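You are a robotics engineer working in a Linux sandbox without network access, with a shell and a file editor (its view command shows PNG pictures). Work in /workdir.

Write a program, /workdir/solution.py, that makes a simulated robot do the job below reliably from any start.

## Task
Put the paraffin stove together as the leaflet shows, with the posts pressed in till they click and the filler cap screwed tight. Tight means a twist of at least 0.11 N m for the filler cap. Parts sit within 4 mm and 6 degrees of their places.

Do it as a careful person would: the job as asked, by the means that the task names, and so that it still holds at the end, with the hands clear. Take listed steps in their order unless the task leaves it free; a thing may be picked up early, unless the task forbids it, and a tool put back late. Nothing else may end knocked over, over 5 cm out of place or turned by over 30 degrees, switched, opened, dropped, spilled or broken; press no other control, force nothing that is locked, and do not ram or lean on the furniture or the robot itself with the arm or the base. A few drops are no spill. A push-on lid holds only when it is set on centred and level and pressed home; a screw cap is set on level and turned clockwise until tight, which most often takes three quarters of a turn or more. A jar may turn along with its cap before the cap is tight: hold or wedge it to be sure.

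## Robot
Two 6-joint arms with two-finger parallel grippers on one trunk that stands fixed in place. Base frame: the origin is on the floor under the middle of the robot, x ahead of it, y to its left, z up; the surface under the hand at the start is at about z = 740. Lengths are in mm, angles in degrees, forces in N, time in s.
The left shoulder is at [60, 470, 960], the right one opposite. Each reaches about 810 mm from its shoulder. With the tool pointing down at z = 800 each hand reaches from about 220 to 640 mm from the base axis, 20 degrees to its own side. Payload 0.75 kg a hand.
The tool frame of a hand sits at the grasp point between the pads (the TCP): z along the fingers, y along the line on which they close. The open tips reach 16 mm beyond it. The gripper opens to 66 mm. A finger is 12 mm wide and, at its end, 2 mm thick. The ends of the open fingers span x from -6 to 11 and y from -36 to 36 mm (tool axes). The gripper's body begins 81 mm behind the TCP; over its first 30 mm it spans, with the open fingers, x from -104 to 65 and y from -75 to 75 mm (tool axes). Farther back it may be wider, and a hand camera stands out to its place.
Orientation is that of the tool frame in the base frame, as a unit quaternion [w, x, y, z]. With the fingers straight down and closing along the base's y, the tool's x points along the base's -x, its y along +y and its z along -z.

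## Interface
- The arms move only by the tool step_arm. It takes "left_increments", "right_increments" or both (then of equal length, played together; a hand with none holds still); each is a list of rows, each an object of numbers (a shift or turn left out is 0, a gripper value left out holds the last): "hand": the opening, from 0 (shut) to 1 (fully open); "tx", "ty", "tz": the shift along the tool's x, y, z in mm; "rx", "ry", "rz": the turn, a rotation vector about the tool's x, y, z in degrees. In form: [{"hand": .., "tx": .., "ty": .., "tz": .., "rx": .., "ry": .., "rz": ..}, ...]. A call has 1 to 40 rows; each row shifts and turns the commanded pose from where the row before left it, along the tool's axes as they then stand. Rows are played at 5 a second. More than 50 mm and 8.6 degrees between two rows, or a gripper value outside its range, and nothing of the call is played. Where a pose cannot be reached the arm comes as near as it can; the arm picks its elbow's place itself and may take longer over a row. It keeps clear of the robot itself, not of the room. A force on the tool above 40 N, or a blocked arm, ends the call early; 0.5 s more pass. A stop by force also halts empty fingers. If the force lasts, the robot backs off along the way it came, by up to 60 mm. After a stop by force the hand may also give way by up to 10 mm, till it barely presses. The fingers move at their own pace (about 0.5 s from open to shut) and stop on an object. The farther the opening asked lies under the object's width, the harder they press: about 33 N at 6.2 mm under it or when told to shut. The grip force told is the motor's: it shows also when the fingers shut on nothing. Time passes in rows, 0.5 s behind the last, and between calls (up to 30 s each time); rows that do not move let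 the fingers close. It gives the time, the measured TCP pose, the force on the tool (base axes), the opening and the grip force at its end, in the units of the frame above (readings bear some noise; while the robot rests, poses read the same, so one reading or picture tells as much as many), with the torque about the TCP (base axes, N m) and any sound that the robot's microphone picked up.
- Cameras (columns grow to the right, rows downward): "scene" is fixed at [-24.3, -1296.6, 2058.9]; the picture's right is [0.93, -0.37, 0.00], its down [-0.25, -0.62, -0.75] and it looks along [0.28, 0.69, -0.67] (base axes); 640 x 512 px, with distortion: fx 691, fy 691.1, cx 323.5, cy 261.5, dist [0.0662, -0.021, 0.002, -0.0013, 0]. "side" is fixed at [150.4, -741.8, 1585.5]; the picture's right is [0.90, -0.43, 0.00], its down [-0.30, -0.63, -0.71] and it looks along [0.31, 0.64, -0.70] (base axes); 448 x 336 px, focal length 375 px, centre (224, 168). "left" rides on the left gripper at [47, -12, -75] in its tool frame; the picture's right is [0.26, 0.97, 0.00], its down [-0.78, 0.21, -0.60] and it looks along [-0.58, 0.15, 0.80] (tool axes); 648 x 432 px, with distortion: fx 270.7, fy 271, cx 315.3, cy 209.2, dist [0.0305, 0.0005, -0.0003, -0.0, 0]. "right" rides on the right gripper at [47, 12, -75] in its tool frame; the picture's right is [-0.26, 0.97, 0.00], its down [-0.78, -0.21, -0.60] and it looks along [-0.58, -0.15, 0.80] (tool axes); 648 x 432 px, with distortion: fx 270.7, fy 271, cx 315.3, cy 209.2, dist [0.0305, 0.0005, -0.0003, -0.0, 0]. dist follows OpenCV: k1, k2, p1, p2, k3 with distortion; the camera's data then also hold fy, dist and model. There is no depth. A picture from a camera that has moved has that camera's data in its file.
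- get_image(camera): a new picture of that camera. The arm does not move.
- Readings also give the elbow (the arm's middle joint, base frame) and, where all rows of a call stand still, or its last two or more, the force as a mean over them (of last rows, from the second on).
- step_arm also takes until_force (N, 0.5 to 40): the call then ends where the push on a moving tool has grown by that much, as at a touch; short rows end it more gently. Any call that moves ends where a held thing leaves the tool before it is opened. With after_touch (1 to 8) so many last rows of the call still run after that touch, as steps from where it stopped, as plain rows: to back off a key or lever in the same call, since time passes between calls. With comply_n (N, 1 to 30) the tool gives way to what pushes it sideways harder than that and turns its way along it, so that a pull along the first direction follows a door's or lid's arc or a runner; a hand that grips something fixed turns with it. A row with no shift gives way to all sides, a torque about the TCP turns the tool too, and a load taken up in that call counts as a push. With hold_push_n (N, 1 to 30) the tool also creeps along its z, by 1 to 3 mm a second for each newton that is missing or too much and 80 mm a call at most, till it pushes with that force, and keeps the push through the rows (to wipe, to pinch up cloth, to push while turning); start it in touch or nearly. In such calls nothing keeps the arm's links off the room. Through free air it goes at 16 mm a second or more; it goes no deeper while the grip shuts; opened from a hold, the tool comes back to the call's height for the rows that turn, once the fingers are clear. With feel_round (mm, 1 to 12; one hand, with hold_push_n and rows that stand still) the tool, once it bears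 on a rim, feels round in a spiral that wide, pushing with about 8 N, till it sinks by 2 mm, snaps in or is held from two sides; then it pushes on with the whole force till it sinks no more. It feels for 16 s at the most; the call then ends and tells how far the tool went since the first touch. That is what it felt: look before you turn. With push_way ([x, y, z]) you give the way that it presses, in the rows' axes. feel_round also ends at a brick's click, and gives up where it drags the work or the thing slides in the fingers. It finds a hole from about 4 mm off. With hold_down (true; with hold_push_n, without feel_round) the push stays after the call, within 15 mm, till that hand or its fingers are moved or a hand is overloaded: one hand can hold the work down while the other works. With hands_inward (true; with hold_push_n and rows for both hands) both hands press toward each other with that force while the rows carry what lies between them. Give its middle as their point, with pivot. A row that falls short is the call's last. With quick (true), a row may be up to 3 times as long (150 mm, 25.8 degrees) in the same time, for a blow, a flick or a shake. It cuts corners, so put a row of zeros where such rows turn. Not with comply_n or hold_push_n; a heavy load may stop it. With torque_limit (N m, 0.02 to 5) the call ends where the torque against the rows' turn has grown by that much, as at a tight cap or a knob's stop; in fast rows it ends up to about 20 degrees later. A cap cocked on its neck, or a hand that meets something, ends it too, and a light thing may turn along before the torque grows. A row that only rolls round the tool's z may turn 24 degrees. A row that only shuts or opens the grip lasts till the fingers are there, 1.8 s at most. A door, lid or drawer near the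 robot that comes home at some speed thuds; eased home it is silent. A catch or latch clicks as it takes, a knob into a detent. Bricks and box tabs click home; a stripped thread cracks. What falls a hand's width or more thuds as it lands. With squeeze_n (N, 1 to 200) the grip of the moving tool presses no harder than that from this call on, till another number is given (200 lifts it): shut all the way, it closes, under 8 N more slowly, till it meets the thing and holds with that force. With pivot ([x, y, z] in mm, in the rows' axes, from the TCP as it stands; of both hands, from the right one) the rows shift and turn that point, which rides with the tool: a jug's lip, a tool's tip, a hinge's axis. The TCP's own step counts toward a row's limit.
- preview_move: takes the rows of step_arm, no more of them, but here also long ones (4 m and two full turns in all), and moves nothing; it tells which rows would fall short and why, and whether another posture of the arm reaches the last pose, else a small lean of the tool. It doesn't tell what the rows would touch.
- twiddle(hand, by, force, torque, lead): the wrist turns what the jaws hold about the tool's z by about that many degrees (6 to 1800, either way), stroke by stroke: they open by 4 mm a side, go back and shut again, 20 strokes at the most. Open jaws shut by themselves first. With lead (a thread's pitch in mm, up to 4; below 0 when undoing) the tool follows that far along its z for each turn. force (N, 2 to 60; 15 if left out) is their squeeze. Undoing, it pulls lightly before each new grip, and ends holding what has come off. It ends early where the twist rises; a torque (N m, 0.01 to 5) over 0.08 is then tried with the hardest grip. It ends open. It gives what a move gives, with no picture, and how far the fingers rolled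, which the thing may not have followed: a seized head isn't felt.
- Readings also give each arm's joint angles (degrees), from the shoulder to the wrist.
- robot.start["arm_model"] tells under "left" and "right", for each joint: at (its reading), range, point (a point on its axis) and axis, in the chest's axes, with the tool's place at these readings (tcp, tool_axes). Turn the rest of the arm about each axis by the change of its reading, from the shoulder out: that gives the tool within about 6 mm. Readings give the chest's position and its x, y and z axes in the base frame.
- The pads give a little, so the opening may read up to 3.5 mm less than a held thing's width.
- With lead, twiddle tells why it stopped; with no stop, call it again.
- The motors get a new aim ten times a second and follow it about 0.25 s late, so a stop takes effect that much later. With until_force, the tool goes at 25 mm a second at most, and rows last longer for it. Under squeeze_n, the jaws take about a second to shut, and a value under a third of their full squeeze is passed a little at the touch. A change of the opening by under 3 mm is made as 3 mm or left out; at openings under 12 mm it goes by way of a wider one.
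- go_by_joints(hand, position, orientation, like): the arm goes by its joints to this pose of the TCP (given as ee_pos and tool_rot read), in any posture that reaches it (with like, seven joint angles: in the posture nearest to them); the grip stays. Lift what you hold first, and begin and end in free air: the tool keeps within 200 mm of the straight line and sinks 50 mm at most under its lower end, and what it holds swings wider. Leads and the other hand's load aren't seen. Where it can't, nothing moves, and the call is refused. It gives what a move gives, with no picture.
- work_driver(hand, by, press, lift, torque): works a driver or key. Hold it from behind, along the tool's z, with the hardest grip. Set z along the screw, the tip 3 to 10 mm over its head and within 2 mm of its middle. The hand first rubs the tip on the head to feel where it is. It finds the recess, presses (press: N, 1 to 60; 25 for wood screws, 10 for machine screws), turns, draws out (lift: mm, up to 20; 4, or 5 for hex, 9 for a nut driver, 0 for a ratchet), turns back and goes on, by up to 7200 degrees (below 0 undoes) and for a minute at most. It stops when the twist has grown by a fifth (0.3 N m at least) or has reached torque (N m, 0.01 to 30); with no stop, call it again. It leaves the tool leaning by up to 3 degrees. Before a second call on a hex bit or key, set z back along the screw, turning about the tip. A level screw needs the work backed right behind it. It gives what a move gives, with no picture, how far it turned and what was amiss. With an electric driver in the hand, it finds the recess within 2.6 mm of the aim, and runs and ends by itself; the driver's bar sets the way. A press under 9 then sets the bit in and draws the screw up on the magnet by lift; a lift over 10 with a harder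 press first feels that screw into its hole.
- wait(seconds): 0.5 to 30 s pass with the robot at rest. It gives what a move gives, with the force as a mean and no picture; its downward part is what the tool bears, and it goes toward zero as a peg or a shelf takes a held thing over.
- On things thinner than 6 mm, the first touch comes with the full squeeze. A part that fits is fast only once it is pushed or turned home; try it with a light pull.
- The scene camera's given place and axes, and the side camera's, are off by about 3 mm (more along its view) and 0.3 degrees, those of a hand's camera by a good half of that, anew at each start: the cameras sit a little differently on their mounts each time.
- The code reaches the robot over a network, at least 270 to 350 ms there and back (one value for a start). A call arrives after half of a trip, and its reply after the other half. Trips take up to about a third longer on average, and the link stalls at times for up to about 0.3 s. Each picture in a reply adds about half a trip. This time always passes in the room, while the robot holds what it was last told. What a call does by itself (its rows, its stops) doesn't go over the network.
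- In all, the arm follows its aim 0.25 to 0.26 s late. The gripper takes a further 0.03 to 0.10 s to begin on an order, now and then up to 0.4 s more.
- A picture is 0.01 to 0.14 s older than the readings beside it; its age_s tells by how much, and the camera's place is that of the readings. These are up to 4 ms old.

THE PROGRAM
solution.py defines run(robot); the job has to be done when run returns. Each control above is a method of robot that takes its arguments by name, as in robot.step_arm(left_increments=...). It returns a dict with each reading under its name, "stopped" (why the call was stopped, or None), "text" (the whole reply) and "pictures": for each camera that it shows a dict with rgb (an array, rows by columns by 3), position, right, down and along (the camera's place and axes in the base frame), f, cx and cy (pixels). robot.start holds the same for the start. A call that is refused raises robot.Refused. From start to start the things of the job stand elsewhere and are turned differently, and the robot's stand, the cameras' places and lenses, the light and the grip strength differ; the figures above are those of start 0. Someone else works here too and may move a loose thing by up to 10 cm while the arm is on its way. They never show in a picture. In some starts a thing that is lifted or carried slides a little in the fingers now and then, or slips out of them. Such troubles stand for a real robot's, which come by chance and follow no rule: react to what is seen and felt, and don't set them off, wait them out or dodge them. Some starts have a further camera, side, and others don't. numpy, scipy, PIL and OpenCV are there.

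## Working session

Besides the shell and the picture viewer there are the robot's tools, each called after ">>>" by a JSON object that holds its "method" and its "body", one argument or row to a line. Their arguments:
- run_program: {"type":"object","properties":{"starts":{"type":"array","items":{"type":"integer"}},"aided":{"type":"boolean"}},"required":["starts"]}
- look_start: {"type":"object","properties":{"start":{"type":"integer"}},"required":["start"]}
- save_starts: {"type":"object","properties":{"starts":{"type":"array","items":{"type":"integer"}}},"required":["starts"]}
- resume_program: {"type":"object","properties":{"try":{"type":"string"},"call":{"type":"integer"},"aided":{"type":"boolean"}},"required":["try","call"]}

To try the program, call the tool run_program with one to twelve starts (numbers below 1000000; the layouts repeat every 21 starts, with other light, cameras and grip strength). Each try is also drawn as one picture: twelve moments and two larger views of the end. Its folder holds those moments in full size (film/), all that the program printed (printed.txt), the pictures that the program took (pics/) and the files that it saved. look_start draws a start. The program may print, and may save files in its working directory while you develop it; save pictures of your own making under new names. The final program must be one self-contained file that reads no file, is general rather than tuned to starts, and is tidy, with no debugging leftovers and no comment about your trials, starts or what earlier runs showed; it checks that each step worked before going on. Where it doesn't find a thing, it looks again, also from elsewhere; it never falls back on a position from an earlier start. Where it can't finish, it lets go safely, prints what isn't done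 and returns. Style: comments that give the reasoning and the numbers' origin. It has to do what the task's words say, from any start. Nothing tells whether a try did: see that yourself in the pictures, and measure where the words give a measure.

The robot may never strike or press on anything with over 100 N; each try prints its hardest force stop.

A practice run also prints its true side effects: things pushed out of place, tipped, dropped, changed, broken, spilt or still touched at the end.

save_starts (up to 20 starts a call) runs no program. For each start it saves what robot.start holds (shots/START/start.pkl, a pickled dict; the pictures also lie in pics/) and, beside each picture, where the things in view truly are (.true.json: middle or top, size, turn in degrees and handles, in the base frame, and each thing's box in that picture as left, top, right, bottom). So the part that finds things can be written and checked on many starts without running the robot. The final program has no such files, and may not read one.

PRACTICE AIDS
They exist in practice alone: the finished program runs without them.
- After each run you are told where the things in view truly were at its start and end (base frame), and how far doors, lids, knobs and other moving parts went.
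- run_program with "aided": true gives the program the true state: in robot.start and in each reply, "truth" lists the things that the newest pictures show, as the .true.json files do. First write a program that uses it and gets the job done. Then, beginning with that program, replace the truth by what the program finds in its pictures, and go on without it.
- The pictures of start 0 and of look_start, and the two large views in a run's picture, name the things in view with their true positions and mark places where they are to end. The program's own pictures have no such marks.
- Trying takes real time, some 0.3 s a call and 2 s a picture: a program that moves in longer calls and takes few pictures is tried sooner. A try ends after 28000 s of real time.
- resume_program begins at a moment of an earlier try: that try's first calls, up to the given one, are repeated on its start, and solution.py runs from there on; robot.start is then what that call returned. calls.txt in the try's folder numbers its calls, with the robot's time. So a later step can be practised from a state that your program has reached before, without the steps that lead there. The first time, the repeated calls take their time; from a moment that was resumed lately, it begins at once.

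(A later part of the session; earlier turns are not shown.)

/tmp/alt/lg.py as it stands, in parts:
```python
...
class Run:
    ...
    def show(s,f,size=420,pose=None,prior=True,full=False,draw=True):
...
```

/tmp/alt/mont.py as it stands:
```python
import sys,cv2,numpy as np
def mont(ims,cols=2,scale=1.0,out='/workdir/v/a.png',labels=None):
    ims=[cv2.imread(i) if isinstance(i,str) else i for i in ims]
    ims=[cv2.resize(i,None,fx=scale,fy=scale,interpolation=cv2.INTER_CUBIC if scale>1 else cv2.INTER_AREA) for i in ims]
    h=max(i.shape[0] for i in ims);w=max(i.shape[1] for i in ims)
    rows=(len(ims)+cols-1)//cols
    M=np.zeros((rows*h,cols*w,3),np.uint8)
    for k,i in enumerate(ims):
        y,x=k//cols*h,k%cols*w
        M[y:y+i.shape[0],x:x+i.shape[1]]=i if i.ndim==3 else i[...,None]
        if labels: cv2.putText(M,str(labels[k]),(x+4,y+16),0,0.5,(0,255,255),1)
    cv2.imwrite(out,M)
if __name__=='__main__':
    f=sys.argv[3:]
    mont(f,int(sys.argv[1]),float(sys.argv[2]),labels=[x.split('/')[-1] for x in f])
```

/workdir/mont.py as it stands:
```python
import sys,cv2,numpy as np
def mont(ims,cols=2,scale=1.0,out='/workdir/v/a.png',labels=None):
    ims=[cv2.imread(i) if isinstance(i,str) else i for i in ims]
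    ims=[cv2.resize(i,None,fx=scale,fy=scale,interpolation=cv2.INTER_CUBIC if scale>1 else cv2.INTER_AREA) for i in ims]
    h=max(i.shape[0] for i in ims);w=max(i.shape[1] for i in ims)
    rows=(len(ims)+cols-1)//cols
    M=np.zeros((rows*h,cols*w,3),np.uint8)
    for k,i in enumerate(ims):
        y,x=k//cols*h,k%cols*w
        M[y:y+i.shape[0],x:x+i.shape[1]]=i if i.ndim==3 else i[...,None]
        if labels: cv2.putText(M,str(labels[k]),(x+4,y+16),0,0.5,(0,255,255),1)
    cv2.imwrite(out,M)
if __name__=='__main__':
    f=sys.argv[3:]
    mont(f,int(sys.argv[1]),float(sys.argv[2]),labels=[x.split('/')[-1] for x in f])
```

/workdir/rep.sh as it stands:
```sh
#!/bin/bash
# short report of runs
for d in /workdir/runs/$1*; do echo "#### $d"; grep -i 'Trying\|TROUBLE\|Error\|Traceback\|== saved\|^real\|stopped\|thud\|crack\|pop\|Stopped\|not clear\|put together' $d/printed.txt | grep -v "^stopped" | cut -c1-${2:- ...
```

>>> {"method": "run_program", "body": {
  "starts": [3,4,5,6]
}}

```text
start 3: the program ran to its end; ended at 838 s after 402 calls; force stops 0; side effects: none; picture: runs/037_start3/film.png
truly, at the start (base frame, mm): stove tank middle [519.0, 25.0, 790.0], turned -88.0 degrees; wick middle [591.0, 290.0, 803.0], turned -76.0 degrees; wick middle [599.0, 257.0, 803.0], turned -76.0 degrees; wick middle [607.0, 224.0, 803.0], turned -76.0 degrees; wick middle [615.0, 191.0, 803.0], turned -76.0 degrees; wick middle [626.0, 299.0, 803.0], turned -76.0 degrees; wick middle [634.0, 266.0, 803.0], turned -76.0 degrees; wick middle [642.0, 233.0, 803.0], turned -76.0 degrees; wick middle [650.0, 200.0, 803.0], turned -76.0 degrees; narrow sleeve middle [317.0, -59.0, 780.0], turned -91.0 degrees; wide sleeve middle [565.0, -340.0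, 780.0], turned -92.0 degrees; heat jacket middle [564.0, -189.0, 780.0], turned -95.0 degrees; flame spreader middle [352.0, -155.0, 752.0], turned -84.0 degrees; drip plate middle [407.0, 339.0, 748.0], turned -90.0 degrees; pot support middle [356.0, -313.0, 756.0], turned -84.0 degrees; post middle [630.0, 449.0, 814.0], turned -121.0 degrees
truly, at the end (base frame, mm): stove tank middle [519.0, 24.0, 790.0], turned -88.0 degrees; wick middle [553.0, 40.0, 803.0], turned -80.0 degrees; wick middle [532.0, 60.0, 803.0], turned -82.0 degrees; wick middle [483.0, 38.0, 803.0], turned -98.0 degrees; wick middle [506.0, -12.0, 803.0], turned -106.0 degrees; wick middle [503.0, 59.0, 803.0], turned -85.0 degrees; wick middle [484.0, 8.0, 803.0], turned -79.0 degrees; wick middle [535.0, -10.0, 803.0], turned -57.0 degrees; wick middle [555.0, 11.0, 803.0], turned -99.0 degrees; narrow sleeve middle [520.0, 25.0, 872.0], turned -10.0 degrees; wide sleeve middle [519.0, 22.0, 872.0], turned 6.0 degrees; heat jacket middle [526.0, 18.0, 877.0], turned -119.0 degrees; flame spreader middle [352.0, -155.0, 752.0], turned -84.0 degrees; drip plate middle [407.0, 339.0, 748.0], turned -90.0 degrees; pot support middle [356.0, -313.0, 756.0], turned -84.0 degrees; post middle [630.0, 449.0, 814.0], turned -121.0 degrees
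87 -0.57  1.4 ] [ 0.01 -0.12 -0.1  -0.57 -0.07  0.77] [ 0.22 -0.2   0.02 -0.12]
grasp [-0.99 -0.88 -1.02] opening 1.1 [0.45, 0.36]
held heat jacket [-2.87  0.63 -0.13 -0.22 -0.48  1.81] [0.41, 0.0, 0.23, 0.34] [518.94  19.45   1.72]
held heat jacket [-3.45  0.58  0.49 -0.3  -0.59  2.12] [0.38, 0.0, 0.25, 0.14] [518.88  19.5    1.7 ]
  lower -2.4,-1.3,7.3 -2.4,-1.9,-0.2 0.8,0.1,-0.6 2.7,2.2,0.4 0.5,1.1,-1.4 0.6,1.0,-1.6/2 0.6,1.2,-1.8/2 0.9,2.1,-2.4/4 0.4,2.6,-4.6/8 z 2.4 tilt 0.6 [-3.6 -1.2  8.7]
check heat jacket [  3.87   4.25   3.9    3.44  -1.07 -21.32] [0.13, 0.65, 0.25, 0.61]
Trying again, as the heat jacket is not seated.
plan heat jacket right -3.5 41.0 [42. 54. 51.  1. 33. -2.] [42. 56. 46.  1. 39. -3.]
miss [ 1.21 -1.01  2.6 ] [-0.25 -0.18 -0.11  0.69  0.13 -0.61] [ 0.09  0.12 -0.11  0.05]
miss [ 0.51 -2.85 -1.38] [-0.28 -0.2   0.27 -0.    0.17 -0.01] [ 0.06  0.16 -0.12  0.07]
miss [ 0.72 -1.76 -0.27] [-0.37 -0.18  0.14  0.23  0.32 -0.46] [ 0.03  0.19 -0.14  0.06]
grasp [-0.12  3.16 -0.47] opening 1.7 [0.65, 0.46]
making room for right
  [391] !! step_arm stopped in row 6 (right hand): the held thing left the tool; the commanded pose is now the measured one ['stopped in row 6 (right hand): the held thing left the tool; the commanded pose is now the measured one']
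Trying again, as stopped in row 6 (right hand): the held thing left the tool; the commanded pose is now the measured one.
making room for left
plan heat jacket right -inf 20.0 [ 34.  86.   0. -11.  76.  32.] [ 48.  65.  22. -14.  77.  44.]
plan heat jacket left -inf 20.0 [-44.  86.   1.  16.  80. -42.] [-49.  60.  33.  -2.  68.  14.]
Trying again, as there is no way to handle the heat jacket.
plan heat jacket right -inf 20.0 [ 34.  86.   0. -11.  76.  32.] [ 48.  65.  22. -14.  77.  44.]
plan heat jacket left -inf 20.0 [-44.  86.   1.  16.  80. -42.] [-49.  60.  33.  -2.  68.  14.]
Trying again, as there is no way to handle the heat jacket.
plan heat jacket right -inf 20.0 [ 34.  86.   0. -11.  76.  32.] [ 48.  65.  22. -14.  77.  44.]
plan heat jacket left -inf 20.0 [-44.  86.   1.  16.  80. -42.] [-49.  60.  33.  -2.  68.  14.]
Trying again, as there is no way to handle the heat jacket.
plan heat jacket right -inf 20.0 [ 34.  86.   0. -11.  76.  32.] [ 48.  65.  22. -14.  77.  44.]
plan heat jacket left -inf 20.0 [-44.  86.   1.  16.  80. -42.] [-49.  60.  33.  -2.  68.  14.]
TROUBLE there is no way to handle the heat jacket
== saved end at call 402 t=837.6
real 960s cpu 52s calls 403

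start 4: the program ran to its end; ended at 412 s after 149 calls; force stops 0; side effects: wick tank is still touched; wick filler is still touched; picture: runs/037_start4/film.png
truly, at the start (base frame, mm): stove tank middle [494.0, 19.0, 790.0], turned -87.0 degrees; wick middle [577.0, 304.0, 803.0], turned -96.0 degrees; wick middle [573.0, 270.0, 803.0], turned -96.0 degrees; wick middle [570.0, 236.0, 803.0], turned -96.0 degrees; wick middle [566.0, 203.0, 803.0], turned -96.0 degrees; wick middle [612.0, 300.0, 803.0], turned -96.0 degrees; wick middle [609.0, 267.0, 803.0], turned -96.0 degrees; wick middle [605.0, 233.0, 803.0], turned -96.0 degrees; wick middle [602.0, 199.0, 803.0], turned -96.0 degrees; narrow sleeve middle [422.0, -185.0, 780.0], turned -109.0 degrees; wide sleeve middle [594.0, -372.0, 780.0], turned -113.0 degrees; heat jacket middle [572.0, -202.0, 780.0], turned -87.0 degrees; flame spreader middle [327.0, -163.0, 752.0], turned -99.0 degrees; drip plate middle [382.0, 334.0, 748.0], turned -98.0 degrees; pot support middle [357.0, -348.0, 756.0], turned -95.0 degrees; post middle [582.0, 438.0, 814.0], turned -89.0 degrees
truly, at the end (base frame, mm): stove tank middle [518.0, -1.0, 790.0], turned -88.0 degrees; wick middle [577.0, 304.0, 803.0], turned -96.0 degrees; wick middle [573.0, 270.0, 803.0], turned -96.0 degrees; wick middle [570.0, 236.0, 803.0], turned -96.0 degrees; wick middle [566.0, 203.0, 803.0], turned -96.0 degrees; wick middle [612.0, 300.0, 803.0], turned -96.0 degrees; wick middle [609.0, 267.0, 803.0], turned -96.0 degrees; wick middle [605.0, 233.0, 803.0], turned -96.0 degrees; wick middle [602.0, 199.0, 803.0], turned -96.0 degrees; narrow sleeve middle [422.0, -185.0, 780.0], turned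 -109.0 degrees; wide sleeve middle [594.0, -372.0, 780.0], turned -113.0 degrees; heat jacket middle [572.0, -202.0, 780.0], turned -87.0 degrees; flame spreader middle [327.0, -163.0, 752.0], turned -99.0 degrees; drip plate middle [382.0, 334.0, 748.0], turned -98.0 degrees; pot support middle [357.0, -348.0, 756.0], turned -95.0 degrees; post middle [582.0, 438.0, 814.0], turned -89.0 degrees
[-7.02  0.25 22.29] [-2.   1.7 18. ]
21 0.13 0.09 21.2 [-9.03  0.04 23.23] [-2.   1.7 18. ]
  [99] !! step_arm stopped in row 12 (left hand): the held thing left the tool; the commanded pose is now the measured one ['stopped in row 12 (left hand): the held thing left the tool; the commanded pose is now the measured one']
Trying again, as stopped in row 12 (left hand): the held thing left the tool; the commanded pose is now the measured one.
   press [0. 0. 0.] 139.9 [-3.5 -1.8  6. ] []
   press [ 1.27  0.27 -0.18] 139.6 [-1.9 -1.3  9.8] []
   press [ 1.31  0.26 -0.24] 139.8 [-0.4  2.5 10.5] []
hold tank [ 31.  61.  58.  46.  35. -66.] 14.11489182864068 [ 3.1  1.8 17.4]
Trying again, as the tank is not where it should be.
   press [0. 0. 0.] 139.6 [-4.4 -2.6  4.8] []
   press [1.44 1.1  0.02] 139.2 [-0.2 -1.3  4.6] []
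   press [ 1.6   1.14 -0.28] 139.0 [-0.3 -0.9 12.8] []
   press [ 1.58  1.11 -0.23] 139.3 [ 1.   2.5 12.5] []
   press [ 1.39  1.   -0.21] 139.4 [ 3.7  4.  13.8] []
hold tank [ 30.  61.  57.  45.  35. -65.] 9.876244379175432 [ 4.7  4.9 18.5]
miss [ 0.59 -0.25  0.62] [ 0.09 -0.05 -0.01 -0.17 -0.11  0.11] [ 0.11 -0.26  0.09 -0.03]
1 0.34 0.0 32.6 [ 2.12  0.67 24.43] [ 4.7  4.9 18.5]
2 0.27 -0.04 28.8 [-8.96 -0.8  21.1 ] [ 4.7  4.9 18.5]
3 0.33 0.0 32.6 [ 1.09  0.02 24.23] [ 4.7  4.9 18.5]
4 0.33 0.0 32.6 [ 0.4   0.15 25.36] [ 4.7  4.9 18.5]
5 0.32 -0.01 32.6 [ 1.63  0.79 24.65] [ 4.7  4.9 18.5]
6 0.35 0.02 32.6 [ 0.97 -0.27 25.84] [ 4.7  4.9 18.5]
7 0.24 -0.09 29.3 [-6.14 -2.37 28.19] [ 4.7  4.9 18.5]
8 0.28 -0.05 32.6 [ 3.66 -0.57 25.81] [ 4.7  4.9 18.5]
9 0.26 -0.07 32.6 [ 2.39 -0.01 24.21] [ 4.7  4.9 18.5]
10 0.31 -0.02 32.6 [ 3.2   0.35 23.71] [ 4.7  4.9 18.5]
11 0.31 -0.02 28.1 [-6.65 -0.47 22.18] [ 4.7  4.9 18.5]
12 0.36 0.03 32.6 [ 2.79  0.16 23.61] [ 4.7  4.9 18.5]
13 0.29 -0.04 25.6 [-6.24 -2.17 26.79] [ 4.7  4.9 18.5]
14 0.24 -0.09 29.3 [-2.84 -0.1  24.63] [ 4.7  4.9 18.5]
15 0.24 -0.09 28.1 [-3.96 -0.26 25.24] [ 4.7  4.9 18.5]
16 0.27 -0.06 25.9 [-4.49 -1.04 25.66] [ 4.7  4.9 18.5]
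17 0.15 -0.18 19.1 [-8.07 -0.81 20.88] [ 4.7  4.9 18.5]
  [149] !! step_arm stopped in row 12 (left hand): the held thing left the tool; the commanded pose is now the measured one ['stopped in row 12 (left hand): the held thing left the tool; the commanded pose is now the measured one']
TROUBLE stopped in row 12 (left hand): the held thing left the tool; the commanded pose is now the measured one
== saved end at call 149 t=411.3
real 476s cpu 23s calls 150

start 5: the program ran to its end; ended at 1512 s after 721 calls; force stops 0; side effects: none; picture: runs/037_start5/film.png
truly, at the start (base frame, mm): stove tank middle [488.0, 28.0, 790.0], turned -87.0 degrees; wick middle [559.0, 293.0, 803.0], turned -71.0 degrees; wick middle [570.0, 261.0, 803.0], turned -71.0 degrees; wick middle [581.0, 229.0, 803.0], turned -71.0 degrees; wick middle [592.0, 197.0, 803.0], turned -71.0 degrees; wick middle [593.0, 305.0, 803.0], turned -71.0 degrees; wick middle [604.0, 273.0, 803.0], turned -71.0 degrees; wick middle [615.0, 241.0, 803.0], turned -71.0 degrees; wick middle [626.0, 209.0, 803.0], turned -71.0 degrees; narrow sleeve middle [408.0, -160.0, 780.0], turned -79.0 degrees; wide sleeve middle [545.0, -387.0, 780.0], turned -111.0 degrees; heat jacket middle [543.0, -210.0, 780.0], turned -95.0 degrees; flame spreader middle [312.0, -154.0, 752.0], turned -101.0 degrees; drip plate middle [391.0, 352.0, 748.0], turned -90.0 degrees; pot support middle [356.0, -328.0, 756.0], turned -85.0 degrees; post middle [608.0, 473.0, 814.0], turned -113.0 degrees
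truly, at the end (base frame, mm): stove tank middle [492.0, -33.0, 790.0], turned -81.0 degrees; wick middle [525.0, -13.0, 803.0], turned -83.0 degrees; wick middle [501.0, 5.0, 803.0], turned -84.0 degrees; wick middle [456.0, -23.0, 803.0], turned -85.0 degrees; wick middle [483.0, -69.0, 803.0], turned -90.0 degrees; wick middle [473.0, 0.0, 803.0], turned -92.0 degrees; wick middle [460.0, -52.0, 803.0], turned -82.0 degrees; wick middle [512.0, -65.0, 803.0], turned -63.0 degrees; wick middle [529.0, -41.0, 803.0], turned -83.0 degrees; narrow sleeve middle [493.0, -33.0, 872.0], turned -150.0 degrees; wide sleeve middle [491.0, -33.0, 872.0], turned -169.0 degrees; heat jacket middle [493.0, -34.0, 872.0], turned -100.0 degrees; flame spreader middle [494.0, -33.0, 916.0], turned 131.0 degrees; drip plate middle [429.0, 91.0, 835.0], turned -104.0 degrees; pot support middle [356.0, -328.0, 756.0], turned -85.0 degrees; post middle [457.0, -124.0, 864.0], turned -69.0 degrees
98  0.35 -0.31 -0.18] [0.0, 0.0, 0.58, 0.63] [488.17  28.28   3.8 ]
  lower -1.7,0.3,8.0 1.0,2.8,4.7 -0.5,-0.3,3.6 0.1,0.4,1.9 0.6,-0.3,-0.8 0.4,0.0,-2.8 -0.2,0.1,-5.4 0.2,-1.1,-15.4/4 2.5,-2.5,-15.7/7 z 2.3 tilt 0.9 [-0.5 -1.5  7.5]
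   press [ 1.04 -1.03  2.29] 153.2 [-0.5 -1.5  7.5] []
   press [ 1.05 -0.98  2.23] 153.3 [ 1.6 -0.9 10.1] []
  [448] !! step_arm None ['heard: snap']
pressed [ 0.8 -1.8 16.5] [ 1.46 -1.19  1.21] ['snap']
check post [ 0.49  0.16 -0.46 -0.15 -0.07 60.05] [0.0, 0.0, 0.52, 0.55]
plan post left 9.2 44.0 [ 13.  51.  68. -46.  61. 102.] [-62.  55.  51.  41.  41. -57.]
miss [ 1.48 -1.03  2.57] [-0.38 -0.42 -0.1   0.76 -0.54 -1.49] [ 0.39 -1.01 -0.06 -0.07]
miss [-2.06 -1.44 -1.2 ] [-0.34 -0.22  0.05  0.84  0.04 -1.87] [ 0.36 -1.   -0.07 -0.07]
miss [-0.82 -0.12 -1.01] [-0.31 -0.24  0.16  0.81 -0.2  -1.58] [ 0.32 -0.98 -0.09 -0.08]
grasp [ 0.81 -0.44  0.36] opening 8.4 [0.79, 0.67]
held post [ 0.18 -0.27 -1.66 -0.74 -0.94  0.78] [0.0, 0.0, 0.59, 0.5] [488.67  28.56   3.66]
  lower -0.8,3.7,2.8 -1.8,2.7,1.4 -0.6,0.5,1.0 0.8,-1.0,0.6 1.0,-1.2,-0.5 0.5,-0.9,-2.5 -0.1,0.1,-6.9 -0.5,0.1,-13.7 -0.2,-0.2,-15.2/3 0.9,-1.1,-15.4/3 2.1,-2.7,-15.3/6 z 2.7 tilt 0.9 [ 0.5 -1.   6.6]
   press [ 1.82 -0.63  2.64] 137.2 [ 0.5 -1.   6.6] []
  [476] !! step_arm None ['heard: snap']
pressed [ 0.8 -3.4 11.6] [ 1.95 -2.19  1.46] ['snap']
check post [   0.35   -0.24    0.77    0.44    0.41 -171.  ] [0.0, 0.0, 0.53, 0.57]
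== saved s4 at call 480 t=967.9
plan drip plate left 14.4 6.0 [  1.  31. 122.  -9.  25.  -3.] [-41.  41.  60.   1.  73. -60.]
miss [-2.88  1.99  0.2 ] [ 0.33 -0.18  0.25  0.42  0.4  -0.03] [ 0.27 -0.76 -0.17 -0.01]
miss [-0.16  0.1  -0.68] [ 0.21  0.06  0.09  0.13  0.19 -0.46] [ 0.28 -0.74 -0.16 -0.01]
grasp [ 0.61  0.82 -3.85] opening 2.4 [0.57, 0.56]
held drip plate [ 1.21  0.7   1.16 -4.65 -0.19  0.96] [0.02, 0.0, 0.32, 0.18] [487.35  35.96   3.79]
  lower -3.4,-1.3,1.1 -1.9,-0.1,-0.9 -1.4,0.3,-3.4 -1.7,0.1,-6.1 -0.9,-1.3,-7.1 -0.1,-0.4,-8.2 0.5,0.0,-8.9 -0.7,-0.8,-10.5 -0.8,-0.8,-13.6 0.1,-0.4,-15.9 z -1.9 tilt 0.3 [-1.3  0.3 -0.4]
held drip plate [ 1.5   0.69  0.81 -4.1   0.41  1.25] [0.01, 0.0, 0.32, 0.1] [486.73  36.47   4.07]
Trying again, as the tank is not where it should be.
Trying again, as the tank was not found.
Trying again, as the tank was not found.
Trying again, as the tank was not found.
Trying again, as the tank was not found.
TROUBLE the tank was not found
== saved end at call 721 t=1511.0
real 1661s cpu 92s calls 722

start 6: the program ran to its end; ended at 1041 s after 519 calls; force stops 0; side effects: none; picture: runs/037_start6/film.png
truly, at the start (base frame, mm): stove tank middle [467.0, 40.0, 790.0], turned -92.0 degrees; wick middle [619.0, 303.0, 803.0], turned -89.0 degrees; wick middle [619.0, 269.0, 803.0], turned -89.0 degrees; wick middle [620.0, 235.0, 803.0], turned -89.0 degrees; wick middle [620.0, 201.0, 803.0], turned -89.0 degrees; wick middle [655.0, 304.0, 803.0], turned -89.0 degrees; wick middle [655.0, 270.0, 803.0], turned -89.0 degrees; wick middle [656.0, 236.0, 803.0], turned -89.0 degrees; wick middle [656.0, 202.0, 803.0], turned -89.0 degrees; narrow sleeve middle [411.0, -146.0, 780.0], turned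 -90.0 degrees; wide sleeve middle [537.0, -377.0, 780.0], turned -106.0 degrees; heat jacket middle [556.0, -206.0, 780.0], turned -91.0 degrees; flame spreader middle [311.0, -142.0, 752.0], turned -108.0 degrees; drip plate middle [390.0, 346.0, 748.0], turned -82.0 degrees; pot support middle [355.0, -321.0, 756.0], turned -85.0 degrees; post middle [581.0, 451.0, 814.0], turned -76.0 degrees
truly, at the end (base frame, mm): stove tank middle [469.0, 40.0, 790.0], turned -93.0 degrees; narrow sleeve middle [469.0, 40.0, 872.0], turned 176.0 degrees; wide sleeve middle [469.0, 41.0, 872.0], turned -168.0 degrees; heat jacket middle [470.0, 41.0, 872.0], turned -77.0 degrees; flame spreader middle [469.0, 41.0, 916.0], turned 120.0 degrees; drip plate middle [470.0, 39.0, 926.0], turned -93.0 degrees; pot support middle [470.0, 41.0, 937.0], turned 177.0 degrees; post middle [567.0, 35.0, 864.0], turned -47.0 degrees; post middle [424.0, 127.0, 864.0], turned -62.0 degrees; post middle [415.0, -42.0, 864.0], turned -97.0 degrees; filler cap middle [374.0, 45.0, 805.0], turned -120.0 degrees; post block middle [588.0, 419.0, 760.0], turned -75.0 degrees; wick block middle [637.0, 252.0, 760.0], turned -89.0 degrees
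.  51.  55.  31.  48. -56.]
miss [-0.24 -1.15  1.48] [-0.07 -0.17 -0.07 -0.73  0.26  0.71] [ 0.3  -0.38  0.1  -0.03]
grasp [-1.17 -1.37 -1.35] opening 8.5 [0.76, 0.57]
held post [-1.97  0.21 -0.8   0.04 -0.05 -0.02] [0.34, 0.0, 0.49, 0.55] [471.31  38.88  -3.36]
  lower 2.2,0.6,8.8 1.1,0.6,5.7 0.3,1.6,2.8 -1.1,0.9,0.6 -0.2,-1.1,-1.3 0.2,-0.9,-2.1 1.1,-1.8,-3.4 1.0,-0.7,-8.5 1.6,-0.7,-13.6 1.4,-1.3,-15.0/2 3.2,-2.1,-15.0/7 z 3.0 tilt 0.9 [ 1.3 -2.1  8. ]
   press [ 1.43 -2.07  3.  ] 141.2 [ 1.3 -2.1  8. ] []
   press [ 0.63 -2.56  2.59] 141.3 [ 2.1 -2.3 13.2] []
  [452] !! step_arm None ['heard: snap']
pressed [ 3.2 -3.7 10.5] [0.71 0.09 1.79] ['snap']
check post [ 0.21  0.11  0.77  0.34 -0.23 -0.8 ] [0.34, 0.0, 0.43, 0.54]
== saved s4 at call 456 t=924.6
plan drip plate left 14.8 6.0 [  1.  30. 123. -14.  26.  -7.] [-37.  40.  62.  -5.  75. -45.]
miss [-1.39 -1.65 -0.84] [-0.13  0.06  0.24 -0.67 -0.16  0.54] [ 0.33 -0.36  0.07  0.01]
miss [ 0.01 -1.15  0.17] [-0.2   0.02  0.08 -0.57  0.02  0.36] [ 0.33 -0.35  0.07  0.01]
grasp [-1.24 -1.41 -2.13] opening 3.1 [0.54, 0.61]
held drip plate [-1.88  0.06  0.65 -0.03 -0.51 -2.25] [0.45, 0.0, 0.32, 0.33] [470.88  38.73  -3.38]
  lower 1.3,2.5,5.4 0.2,1.6,1.8 -0.5,-0.1,0.4 -0.8,-0.3,-3.1 0.8,-1.0,-2.9 1.6,-0.6,-4.9 -0.8,0.8,-9.0 -0.5,-0.4,-9.1 1.0,-1.0,-10.0 1.2,-0.6,-12.7/3 2.0,-0.3,-14.5/7 z -0.5 tilt 0.6 [0.8 0.7 5.3]
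held drip plate [-2.3   0.03 -1.86  0.39  0.43 -2.35] [0.49, 0.0, 0.07, 0.23] [471.09  38.95  -3.39]
check drip plate [ 0.59 -0.92  1.    0.24 -0.16  0.16] [0.47, 0.0, 0.37, 0.54]
== saved s5 at call 488 t=978.4
plan pot support right -2.1 35.0 [   7.   48.   92.   26.   68. -150.] [ 55.  43.  61. -12.  42.  18.]
miss [ 1.25 -2.43  0.2 ] [-0.46 -0.18  0.21  0.14 -0.34 -0.28] [ 0.01  0.23 -0.06  0.14]
miss [ 0.56  0.16 -0.11] [-0.15 -0.09  0.02 -0.05 -0.25 -0.19] [ 0.    0.23 -0.06  0.13]
grasp [ 0.22 -0.56 -0.14] opening 5.8 [0.54, 0.35]
held pot support [ 0.35  0.34  1.51  0.3  -0.64  0.13] [0.44, 0.52, 0.29, 0.07] [471.01  38.73  -3.23]
  lower -2.7,-1.4,3.8 -0.1,-2.6,0.9 -1.1,-0.5,1.2 0.1,0.4,0.3 1.2,1.1,-1.2 1.1,1.4,-4.1 -0.4,1.5,-6.6 -0.8,-1.1,-10.0 -0.2,-0.6,-12.1/2 0.1,0.4,-12.7 1.1,0.9,-13.2/3 1.6,1.2,-14.1/11 z -0.1 tilt 1.0 [-0.1 -0.4  8.2]
held pot support [ 0.67  0.55  1.    0.43 -0.88  0.15] [0.43, 0.27, 0.26, 0.16] [471.21  38.83  -3.25]
check pot support [  1.13   0.94  -0.4    0.15   0.06 -90.38] [0.42, 0.5, 0.26, 0.18]
== saved s6 at call 517 t=1031.2
real 1256s cpu 67s calls 520
```

```bash
cd /workdir; ./rep.sh 037; sed -n '/saved s0/,$p' runs/037_start4/printed.txt | cut -c1-150 | head -48
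```

```text
#### /workdir/runs/037_start3
s0@47 s1@103 Trying again, as the wick did not go in.
s2@304 Trying again, as the heat jacket is not seated.
  [391] !! step_arm stopped in row 6 (right hand): the held thing left the tool; the commanded pose is now the measured one ['stopped in row 6 (right 
Trying again, as stopped in row 6 (right hand): the held thing left the tool; the commanded pose is now the measured one.
Trying again, as there is no way to handle the heat jacket.
Trying again, as there is no way to handle the heat jacket.
Trying again, as there is no way to handle the heat jacket.
TROUBLE there is no way to handle the heat jacket
end@402 real 960s cpu 52s calls 403
#### /workdir/runs/037_start4
s0@47   [99] !! step_arm stopped in row 12 (left hand): the held thing left the tool; the commanded pose is now the measured one ['stopped in row 12 (left h
Trying again, as stopped in row 12 (left hand): the held thing left the tool; the commanded pose is now the measured one.
Trying again, as the tank is not where it should be.
  [149] !! step_arm stopped in row 12 (left hand): the held thing left the tool; the commanded pose is now the measured one ['stopped in row 12 (left 
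TROUBLE stopped in row 12 (left hand): the held thing left the tool; the commanded pose is now the measured one
end@149 real 476s cpu 23s calls 150
#### /workdir/runs/037_start5
s0@47 Trying again, as the filler cap did not go in.
s1@110 s2@303 s3@403 s4@480 Trying again, as the tank is not where it should be.
Trying again, as the tank was not found.
Trying again, as the tank was not found.
Trying again, as the tank was not found.
Trying again, as the tank was not found.
TROUBLE the tank was not found
end@721 real 1661s cpu 92s calls 722
#### /workdir/runs/037_start6
s0@47 s1@100 s2@286 s3@379 s4@456 s5@488 s6@517 real 1256s cpu 67s calls 520
== saved s0 at call 47 t=119.9
plan filler cap left 6.7 0.0 [-55.  47.  88.   2.  45.  -3.] [-54.  65.  37.   2.  78. -45.]
miss [ 1.8  -0.51 -0.23] [ 0.19  0.26 -0.47 -0.12  0.28  0.54] [ 0.17 -0.31  0.12 -0.02]
grasp [-1.21  1.58  0.33] opening 31.7 [0.0, 0.58]
held filler cap [ 1.01  0.03 -1.32  0.14  1.22  0.  ] [0.0, 0.58, 0.42, 0.72] [493.85  16.41   3.11]
  lower -1.0,0.3,6.5 0.2,-0.5,5.3 0.1,-0.4,2.5 0.1,0.3,-0.5 -0.2,0.5,-4.8 -0.1,0.7,-6.1/6 z -0.1 tilt 0.4 [-1.   1.8  7.4]
check filler cap [-0.52  0.16 -0.42 -0.12 -0.89 40.46] [0.42, 0.72, 0.45, 0.7]
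   press [0. 0. 0.] 139.9 [-3.6 -2.5  7.3] []
   press [ 0.44  0.2  -0.07] 140.0 [-7.3 -3.6 12.3] []
   press [ 0.53  0.3  -0.18] 140.0 [-2.9 -0.8 14.8] []
hold tank [ 31.  61.  58.  46.  36. -65.] 10.298354045411884 [-2.   1.7 18. ]
miss [ 0.89 -0.42  1.52] [ 0.08 -0.2   0.09 -0.09 -0.23  0.28] [ 0.2  -0.29  0.08 -0.01]
miss [-0.61 -0.63 -0.38] [-0.02 -0.05  0.01 -0.14 -0.15  0.09] [ 0.19 -0.29  0.08 -0.01]
1 0.05 0.0 31.7 [-0.54 -0.04 22.26] [-2.   1.7 18. ]
2 0.01 -0.02 32.0 [-0.95  1.67 20.56] [-2.   1.7 18. ]
3 0.04 0.0 31.9 [-0.65  1.56 20.35] [-2.   1.7 18. ]
4 0.03 -0.01 31.9 [-0.65  1.66 21.16] [-2.   1.7 18. ]
5 0.05 0.01 32.2 [-0.45  1.65 21.14] [-2.   1.7 18. ]
6 0.05 0.01 31.7 [-0.35  1.35 21.16] [-2.   1.7 18. ]
7 -0.02 -0.06 32.2 [-0.62  2.05 21.06] [-2.   1.7 18. ]
8 0.04 0.0 31.7 [ 0.15  1.63 22.04] [-2.   1.7 18. ]
9 0.06 0.02 32.2 [-0.34  1.45 21.76] [-2.   1.7 18. ]
10 0.05 0.01 31.7 [-0.54  1.76 21.54] [-2.   1.7 18. ]
11 0.02 -0.02 32.0 [-0.64  1.77 22.05] [-2.   1.7 18. ]
12 0.04 0.0 31.9 [-0.46  1.16 22.66] [-2.   1.7 18. ]
13 0.04 0.0 32.0 [ 0.03  0.85 22.76] [-2.   1.7 18. ]
14 0.02 -0.02 32.4 [ 0.06  1.44 22.56] [-2.   1.7 18. ]
15 0.06 0.02 32.0 [-0.43  1.66 22.26] [-2.   1.7 18. ]
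16 0.05 0.01 32.2 [-0.3   2.35 22.24] [-2.   1.7 18. ]
17 0.02 -0.02 32.0 [ 0.04  1.05 22.55] [-2.   1.7 18. ]
18 0.28 0.24 32.6 [-0.24  1.34 22.76] [-2.   1.7 18. ]
19 0.19 0.15 29.7 [-5.81  0.29 23.  ] [-2.   1.7 18. ]
20 0.18 0.14 27.5 [-7.02  0.25 22.29] [-2.   1.7 18. ]
21 0.13 0.09 21.2 [-9.03  0.04 23.23] [-2.   1.7 18. ]
  [99] !! step_arm stopped in row 12 (left hand): the held thing left the tool; the commanded pose is now the measured one ['stopped in row 12 (left h
Trying again, as stopped in row 12 (left hand): the held thing left the tool; the commanded pose is now the measured one.
   press [0. 0. 0.] 139.9 [-3.5 -1.8  6. ] []
   press [ 1.27  0.27 -0.18] 139.6 [-1.9 -1.3  9.8] []
   press [ 1.31  0.26 -0.24] 139.8 [-0.4  2.5 10.5] []
hold tank [ 31.  61.  58.  46.  35. -66.] 14.11489182864068 [ 3.1  1.8 17.4]
Trying again, as the tank is not where it should be.
   press [0. 0. 0.] 139.6 [-4.4 -2.6  4.8] []
   press [1.44 1.1  0.02] 139.2 [-0.2 -1.3  4.6] []
   press [ 1.6   1.14 -0.28] 139.0 [-0.3 -0.9 12.8] []
   press [ 1.58  1.11 -0.23] 139.3 [ 1.   2.5 12.5] []
   press [ 1.39  1.   -0.21] 139.4 [ 3.7  4.  13.8] []
hold tank [ 30.  61.  57.  45.  35. -65.] 9.876244379175432 [ 4.7  4.9 18.5]
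miss [ 0.59 -0.25  0.62] [ 0.09 -0.05 -0.01 -0.17 -0.11  0.11] [ 0.11 -0.26  0.09 -0.03]
```

```bash
cd /workdir; sed -n '/saved s3/,$p' runs/037_start5/printed.txt | grep -v '^miss\|press \|lower'| cut -c1-170; python3 - <<'E'
from lg import *
r=Run('037_start5')
fs=[f for f in r.fits if f['name']=='tank' and f['call']>478][:8]
print([(f['n'],f['call'],round(float(f['score']),2)) for f in fs])
mont([r.show(f,size=560,prior=True,full=True) for f in fs[:6]],cols=3,scale=1)
E
```

```text
== saved s3 at call 403 t=822.7
plan post left 2.4 38.0 [ -21.   51.   66.   46.   67. -107.] [-44.  62.  35.  18.  47. -23.]
grasp [-1.34 -1.4  -1.03] opening 8.4 [0.45, 0.52]
held post [-0.64  0.21 -1.58 -0.03 -0.73  0.04] [0.15, 0.0, 0.58, 0.32] [488.28  28.49   3.55]
  [422] !! step_arm None ['heard: snap']
pressed [ 4.9 -3.3 13.2] [-0.36  0.19  1.8 ] ['snap']
check post [ 0.68  0.45  0.92  0.21 -0.44 59.89] [0.15, 0.0, 0.55, 0.37]
plan post left 13.4 26.0 [-12.  45.  72.  33.  52. -75.] [-45.  32.  83.   2.  38.   3.]
grasp [0.02 0.59 0.55] opening 8.4 [0.65, 0.54]
held post [ 0.    0.23 -0.98  0.35 -0.31 -0.18] [0.0, 0.0, 0.58, 0.63] [488.17  28.28   3.8 ]
  [448] !! step_arm None ['heard: snap']
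pressed [ 0.8 -1.8 16.5] [ 1.46 -1.19  1.21] ['snap']
check post [ 0.49  0.16 -0.46 -0.15 -0.07 60.05] [0.0, 0.0, 0.52, 0.55]
plan post left 9.2 44.0 [ 13.  51.  68. -46.  61. 102.] [-62.  55.  51.  41.  41. -57.]
grasp [ 0.81 -0.44  0.36] opening 8.4 [0.79, 0.67]
held post [ 0.18 -0.27 -1.66 -0.74 -0.94  0.78] [0.0, 0.0, 0.59, 0.5] [488.67  28.56   3.66]
  [476] !! step_arm None ['heard: snap']
pressed [ 0.8 -3.4 11.6] [ 1.95 -2.19  1.46] ['snap']
check post [   0.35   -0.24    0.77    0.44    0.41 -171.  ] [0.0, 0.0, 0.53, 0.57]
== saved s4 at call 480 t=967.9
plan drip plate left 14.4 6.0 [  1.  31. 122.  -9.  25.  -3.] [-41.  41.  60.   1.  73. -60.]
grasp [ 0.61  0.82 -3.85] opening 2.4 [0.57, 0.56]
held drip plate [ 1.21  0.7   1.16 -4.65 -0.19  0.96] [0.02, 0.0, 0.32, 0.18] [487.35  35.96   3.79]
held drip plate [ 1.5   0.69  0.81 -4.1   0.41  1.25] [0.01, 0.0, 0.32, 0.1] [486.73  36.47   4.07]
Trying again, as the tank is not where it should be.
Trying again, as the tank was not found.
Trying again, as the tank was not found.
Trying again, as the tank was not found.
Trying again, as the tank was not found.
TROUBLE the tank was not found
== saved end at call 721 t=1511.0
real 1661s cpu 92s calls 722
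[(107, 479, 0.27), (108, 480, 0.62), (110, 493, -0.0), (111, 494, 0.0), (110, 493, -0.0), (111, 494, 0.34), (112, 506, 0.02), (113, 507, -0.01)]
```

View /workdir/v/a.png

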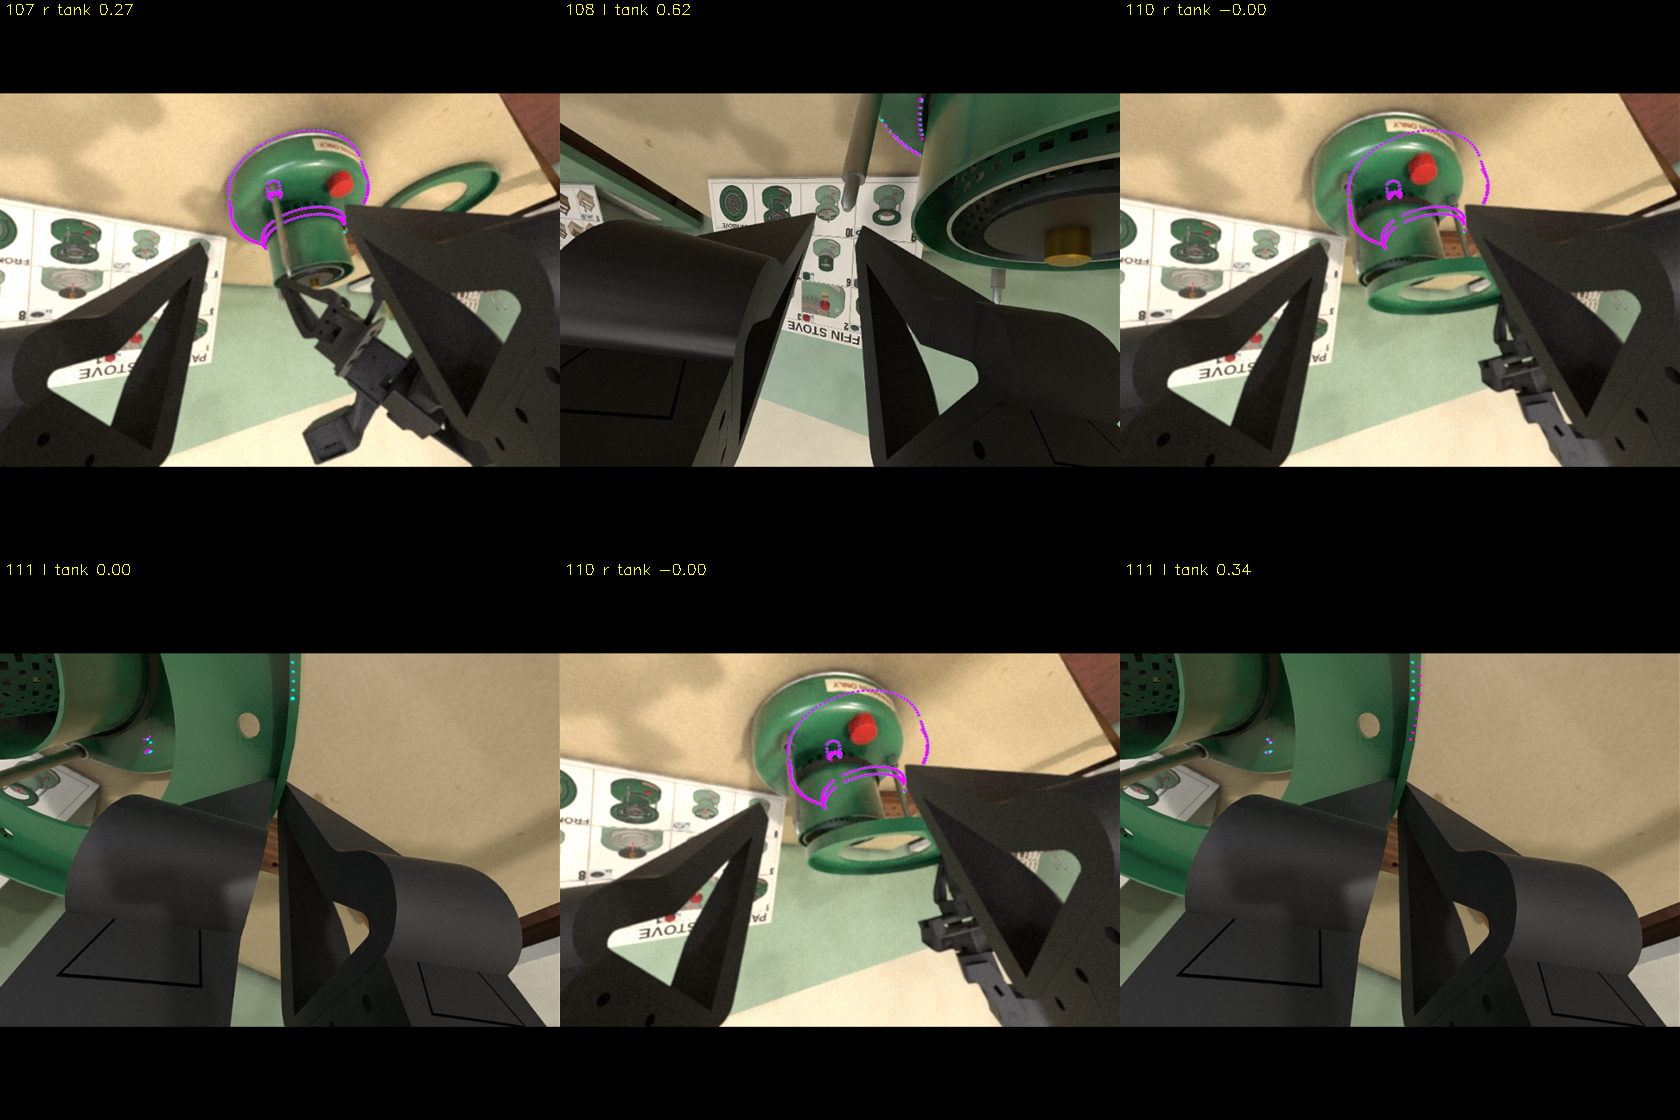

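```bash
cd /workdir; sed -n '/saved s2/,$p' runs/037_start3/printed.txt | cut -c1-200 | grep -v '^miss' | head -22; for s in 3 5 6; do grep -B4 'check filler' runs/037_start$s/printed.txt | tail -5 | cut -c1-80; done; grep -B3 -h 'Trying again, as the \(wick\|filler\)' runs/037_start[35]/printed.txt | cut -c1-260; python3 - <<'E'
from lg import *
r=Run('037_start3')
for i,(n,kw,rep) in list(enumerate(r.log))[385:395]:
    rows=kw.get('right_increments',[]); tot=np.sum([[x[a] for a in ('tx','ty','tz','rx','ry','rz')] for x in rows],0) if rows else None
    print(i,n,rep.get('right_ee_pos'),rep.get('right_ft_force'),rep.get('right_opening'),rep.get('right_joint angles'),len(rows),tot)
fs=[f for f in r.fits if f['name']=='heat jacket' and f['call']>340]
print([(f['n'],f['call'],round(float(f['score']),2)) for f in fs])
mont([r.show(f,size=400,prior=True) for f in fs[1:5]+fs[7:9]+fs[-2:]],cols=4,scale=1)
E
```

```text
== saved s2 at call 304 t=645.4
plan narrow sleeve right 11.5 32.0 [ 70.  55.  66. -31.  72. 121.] [48. 61. 36. -4. 50.  6.]
grasp [ 1.91 -0.06  1.47] opening 56.6 [0.5, 0.46]
held narrow sleeve [-0.26  0.79 -1.07  0.08  0.14 -0.22] [0.37, 0.57, 0.29, 0.36] [518.16  19.46   1.66]
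held narrow sleeve [-0.18  0.8  -1.12  0.05  0.12 -0.22] [0.38, 0.54, 0.27, 0.35] [518.29  19.56   1.7 ]
  lower -0.3,0.5,3.4 -1.0,-0.4,-2.0 -0.6,0.0,-4.8/3 -0.1,0.5,-4.8 0.3,0.8,-4.8/6 z 1.2 tilt 0.2 [-2.  -0.8  7.1]
check narrow sleeve [ 0.36  0.51  0.84 -0.11  0.07 80.62] [0.37, 0.64, 0.24, 0.49]
plan wide sleeve right 3.1 38.0 [ 29.  54.  69. -46.  51.  94.] [51. 55. 46.  1. 39. -4.]
grasp [ 0.17 -0.19  0.94] opening 1.4 [0.49, 0.44]
held wide sleeve [-1.63  1.17  0.17  1.39 -4.   -1.28] [0.36, 0.0, 0.15, 0.41] [518.6   19.39   1.61]
held wide sleeve [-1.58  1.17  0.41  1.31 -4.26 -1.35] [0.35, 0.43, 0.26, 0.38] [518.61  19.25   1.6 ]
  lower 0.6,-1.6,5.7 -1.0,-1.7,2.0 -1.3,-1.2,0.0 0.3,0.8,1.2 0.3,0.9,-1.0 0.0,0.8,-4.1 -0.7,2.3,-5.5 -0.2,1.1,-7.7 1.1,2.0,-8.0/8 z 1.0 tilt 0.6 [0.7 0.4 8. ]
check wide sleeve [ 0.99  1.2   0.78 -0.1  -0.07 90.38] [0.41, 0.48, 0.28, 0.45]
plan heat jacket right 1.6 38.0 [ 17.  53.  71.  43.  29. -68.] [ 44.  53.  51. -11.  38.  16.]
grasp [-0.99 -0.88 -1.02] opening 1.1 [0.45, 0.36]
held heat jacket [-2.87  0.63 -0.13 -0.22 -0.48  1.81] [0.41, 0.0, 0.23, 0.34] [518.94  19.45   1.72]
held heat jacket [-3.45  0.58  0.49 -0.3  -0.59  2.12] [0.38, 0.0, 0.25, 0.14] [518.88  19.5    1.7 ]
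  lower -2.4,-1.3,7.3 -2.4,-1.9,-0.2 0.8,0.1,-0.6 2.7,2.2,0.4 0.5,1.1,-1.4 0.6,1.0,-1.6/2 0.6,1.2,-1.8/2 0.9,2.1,-2.4/4 0.4,2.6,-4.6/8 z 2.4 tilt 0.6 [-3.6 -1.2  8.7]
check heat jacket [  3.87   4.25   3.9    3.44  -1.07 -21.32] [0.13, 0.65, 0.25, 0.61]
Trying again, as the heat jacket is not seated.
plan heat jacket right -3.5 41.0 [42. 54. 51.  1. 33. -2.] [42. 56. 46.  1. 39. -3.]
grasp [-0.12  3.16 -0.47] opening 1.7 [0.65, 0.46]
18 0.03 0.0 32.2 [ 0.9  -1.17 22.79] [ 0.9  1.1 19.4]
19 0.17 0.14 32.5 [ 0.13 -0.76 23.4 ] [ 0.9  1.1 19.4]
20 0.24 0.21 32.5 [ 3.57 -2.33 25.71] [ 0.9  1.1 19.4]
21 0.29 0.26 32.5 [ 3.08 -2.53 25.24] [ 0.9  1.1 19.4]
check filler cap [-0.14 -0.24  0.32  0.03 -1.04 -0.  ] [0.69, 0.37, 0.44, 0.69]
16 -0.01 -0.03 31.8 [ 0.88 -0.31 23.11] [-1.8 -1.8 17.7]
17 0.03 0.01 32.5 [ 0.87 -0.49 22.69] [-1.8 -1.8 17.7]
18 0.17 0.15 32.2 [ 0.79 -0.01 22.62] [-1.8 -1.8 17.7]
19 0.18 0.16 32.5 [ 0.61  0.23 22.1 ] [-1.8 -1.8 17.7]
check filler cap [-0.24  0.03  0.11  0.03 -1.06 -0.  ] [0.69, 0.35, 0.43, 0.69]
16 0.0 -0.05 32.4 [ 0.89  0.58 24.07] [ 3.2  2.3 16.6]
17 0.01 -0.04 32.2 [ 0.49  0.26 24.28] [ 3.2  2.3 16.6]
18 0.2 0.15 32.2 [ 1.4   0.6  24.28] [ 3.2  2.3 16.6]
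19 0.24 0.19 32.4 [ 1.2   0.59 24.38] [ 3.2  2.3 16.6]
check filler cap [-0.08  0.08 -0.16 -0.33 -0.56 -0.  ] [0.69, 0.35, 0.48, 0.69]
grasp [-1.49  0.13 -1.63] opening 6.4 [0.46, 0.43]
held wick [ 0.6   0.24  1.51  0.07 -0.12 -0.03] [0.47, 0.44, 0.4, 0.56] [517.94  19.63   1.57]
  lower 1.0,-3.2,8.2 0.2,-1.8,5.0 -2.6,1.2,-1.3/5 z 93.7 tilt 1.0 [ 1.  -1.6  5.8]
Trying again, as the wick did not go in.
--
grasp [ 0.3 -1.2 -0.8] opening 31.5 [0.0, 0.54]
held filler cap [ 0.68 -0.04 -2.21  0.04  0.06  0.  ] [0.0, 0.54, 0.37, 0.65] [487.79  27.51   3.42]
  lower -0.6,1.4,7.5 -0.5,2.0,2.7 -0.0,0.2,1.2 -0.0,-0.1,1.2/4 0.6,-1.7,0.6/8 z 6.6 tilt 0.4 [1.2 0.5 8.2]
Trying again, as the filler cap did not go in.
385 step_arm [562.1, -22.8, 921.7] [-3.8, -2.6, -0.7] 22.1 [41.5, 42.3, 0.0, 62.0, 1.4, 33.0, -1.7] 7 [ 0.67  0.58 53.41  0.12 -0.04 -0.12]
386 step_arm [561.4, -24.6, 917.7] [0.8, -0.6, 0.0] 21.8 [41.5, 42.3, 0.0, 62.6, 0.7, 32.7, -0.9] 4 [ 1.59  0.97  0.68  0.01  0.02 -0.01]
387 step_arm [561.6, -23.5, 918.8] [0.8, -0.4, -0.1] 21.8 [41.6, 42.4, 0.0, 62.1, 0.7, 33.1, -1.1] 4 [-0.98  1.78 -0.09 -0.04 -0.04 -0.03]
388 step_arm [558.6, -19.5, 919.6] [1.0, 1.6, -0.5] 1.7 [42.0, 42.4, 0.0, 62.1, 0.7, 32.9, -0.9] 1 [ 0. -0. -0.  0. -0. -0.]
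389 step_arm [557.0, -17.3, 964.7] [3.5, 2.3, -0.6] 1.7 [42.3, 40.6, 0.0, 56.3, 0.4, 40.9, -0.9] 9 [-34.91   1.94 -37.32  -0.13  -0.    -0.1 ]
390 step_arm [556.4, -17.2, 964.2] [3.0, 2.2, -1.4] 1.7 [42.3, 40.6, 0.0, 56.4, 0.4, 40.9, -0.9] 0 None
391 step_arm [560.2, -21.6, 1015.8] [0.8, 1.6, 0.1] 0.0 [41.8, 42.7, 0.0, 41.4, 0.3, 56.7, -2.3] 6 [-30.26  -4.69 -36.49   0.23   3.23  -1.64]
392 wait [560.2, -21.6, 1015.7] [0.5, 0.7, 0.2] 0.0 [41.8, 42.7, 0.0, 41.4, 0.3, 56.7, -2.3] 0 None
393 go_by_joints [560.2, -21.6, 1015.7] [0.2, 0.2, 0.4] 0.0 [41.8, 42.7, 0.0, 41.4, 0.3, 56.7, -2.3] 0 None
394 step_arm [560.2, -21.6, 1015.7] [-0.1, -0.5, 0.4] 0.0 [41.8, 42.7, 0.0, 41.4, 0.3, 56.7, -2.3] 0 None
[(83, 358, 0.36), (84, 363, 0.23), (85, 364, 0.34), (86, 367, 0.25), (87, 368, 0.14), (88, 381, 0.13), (89, 382, 0.65), (88, 381, 0.25), (89, 382, 0.61), (90, 384, 0.46), (92, 402, 0.28)]
```

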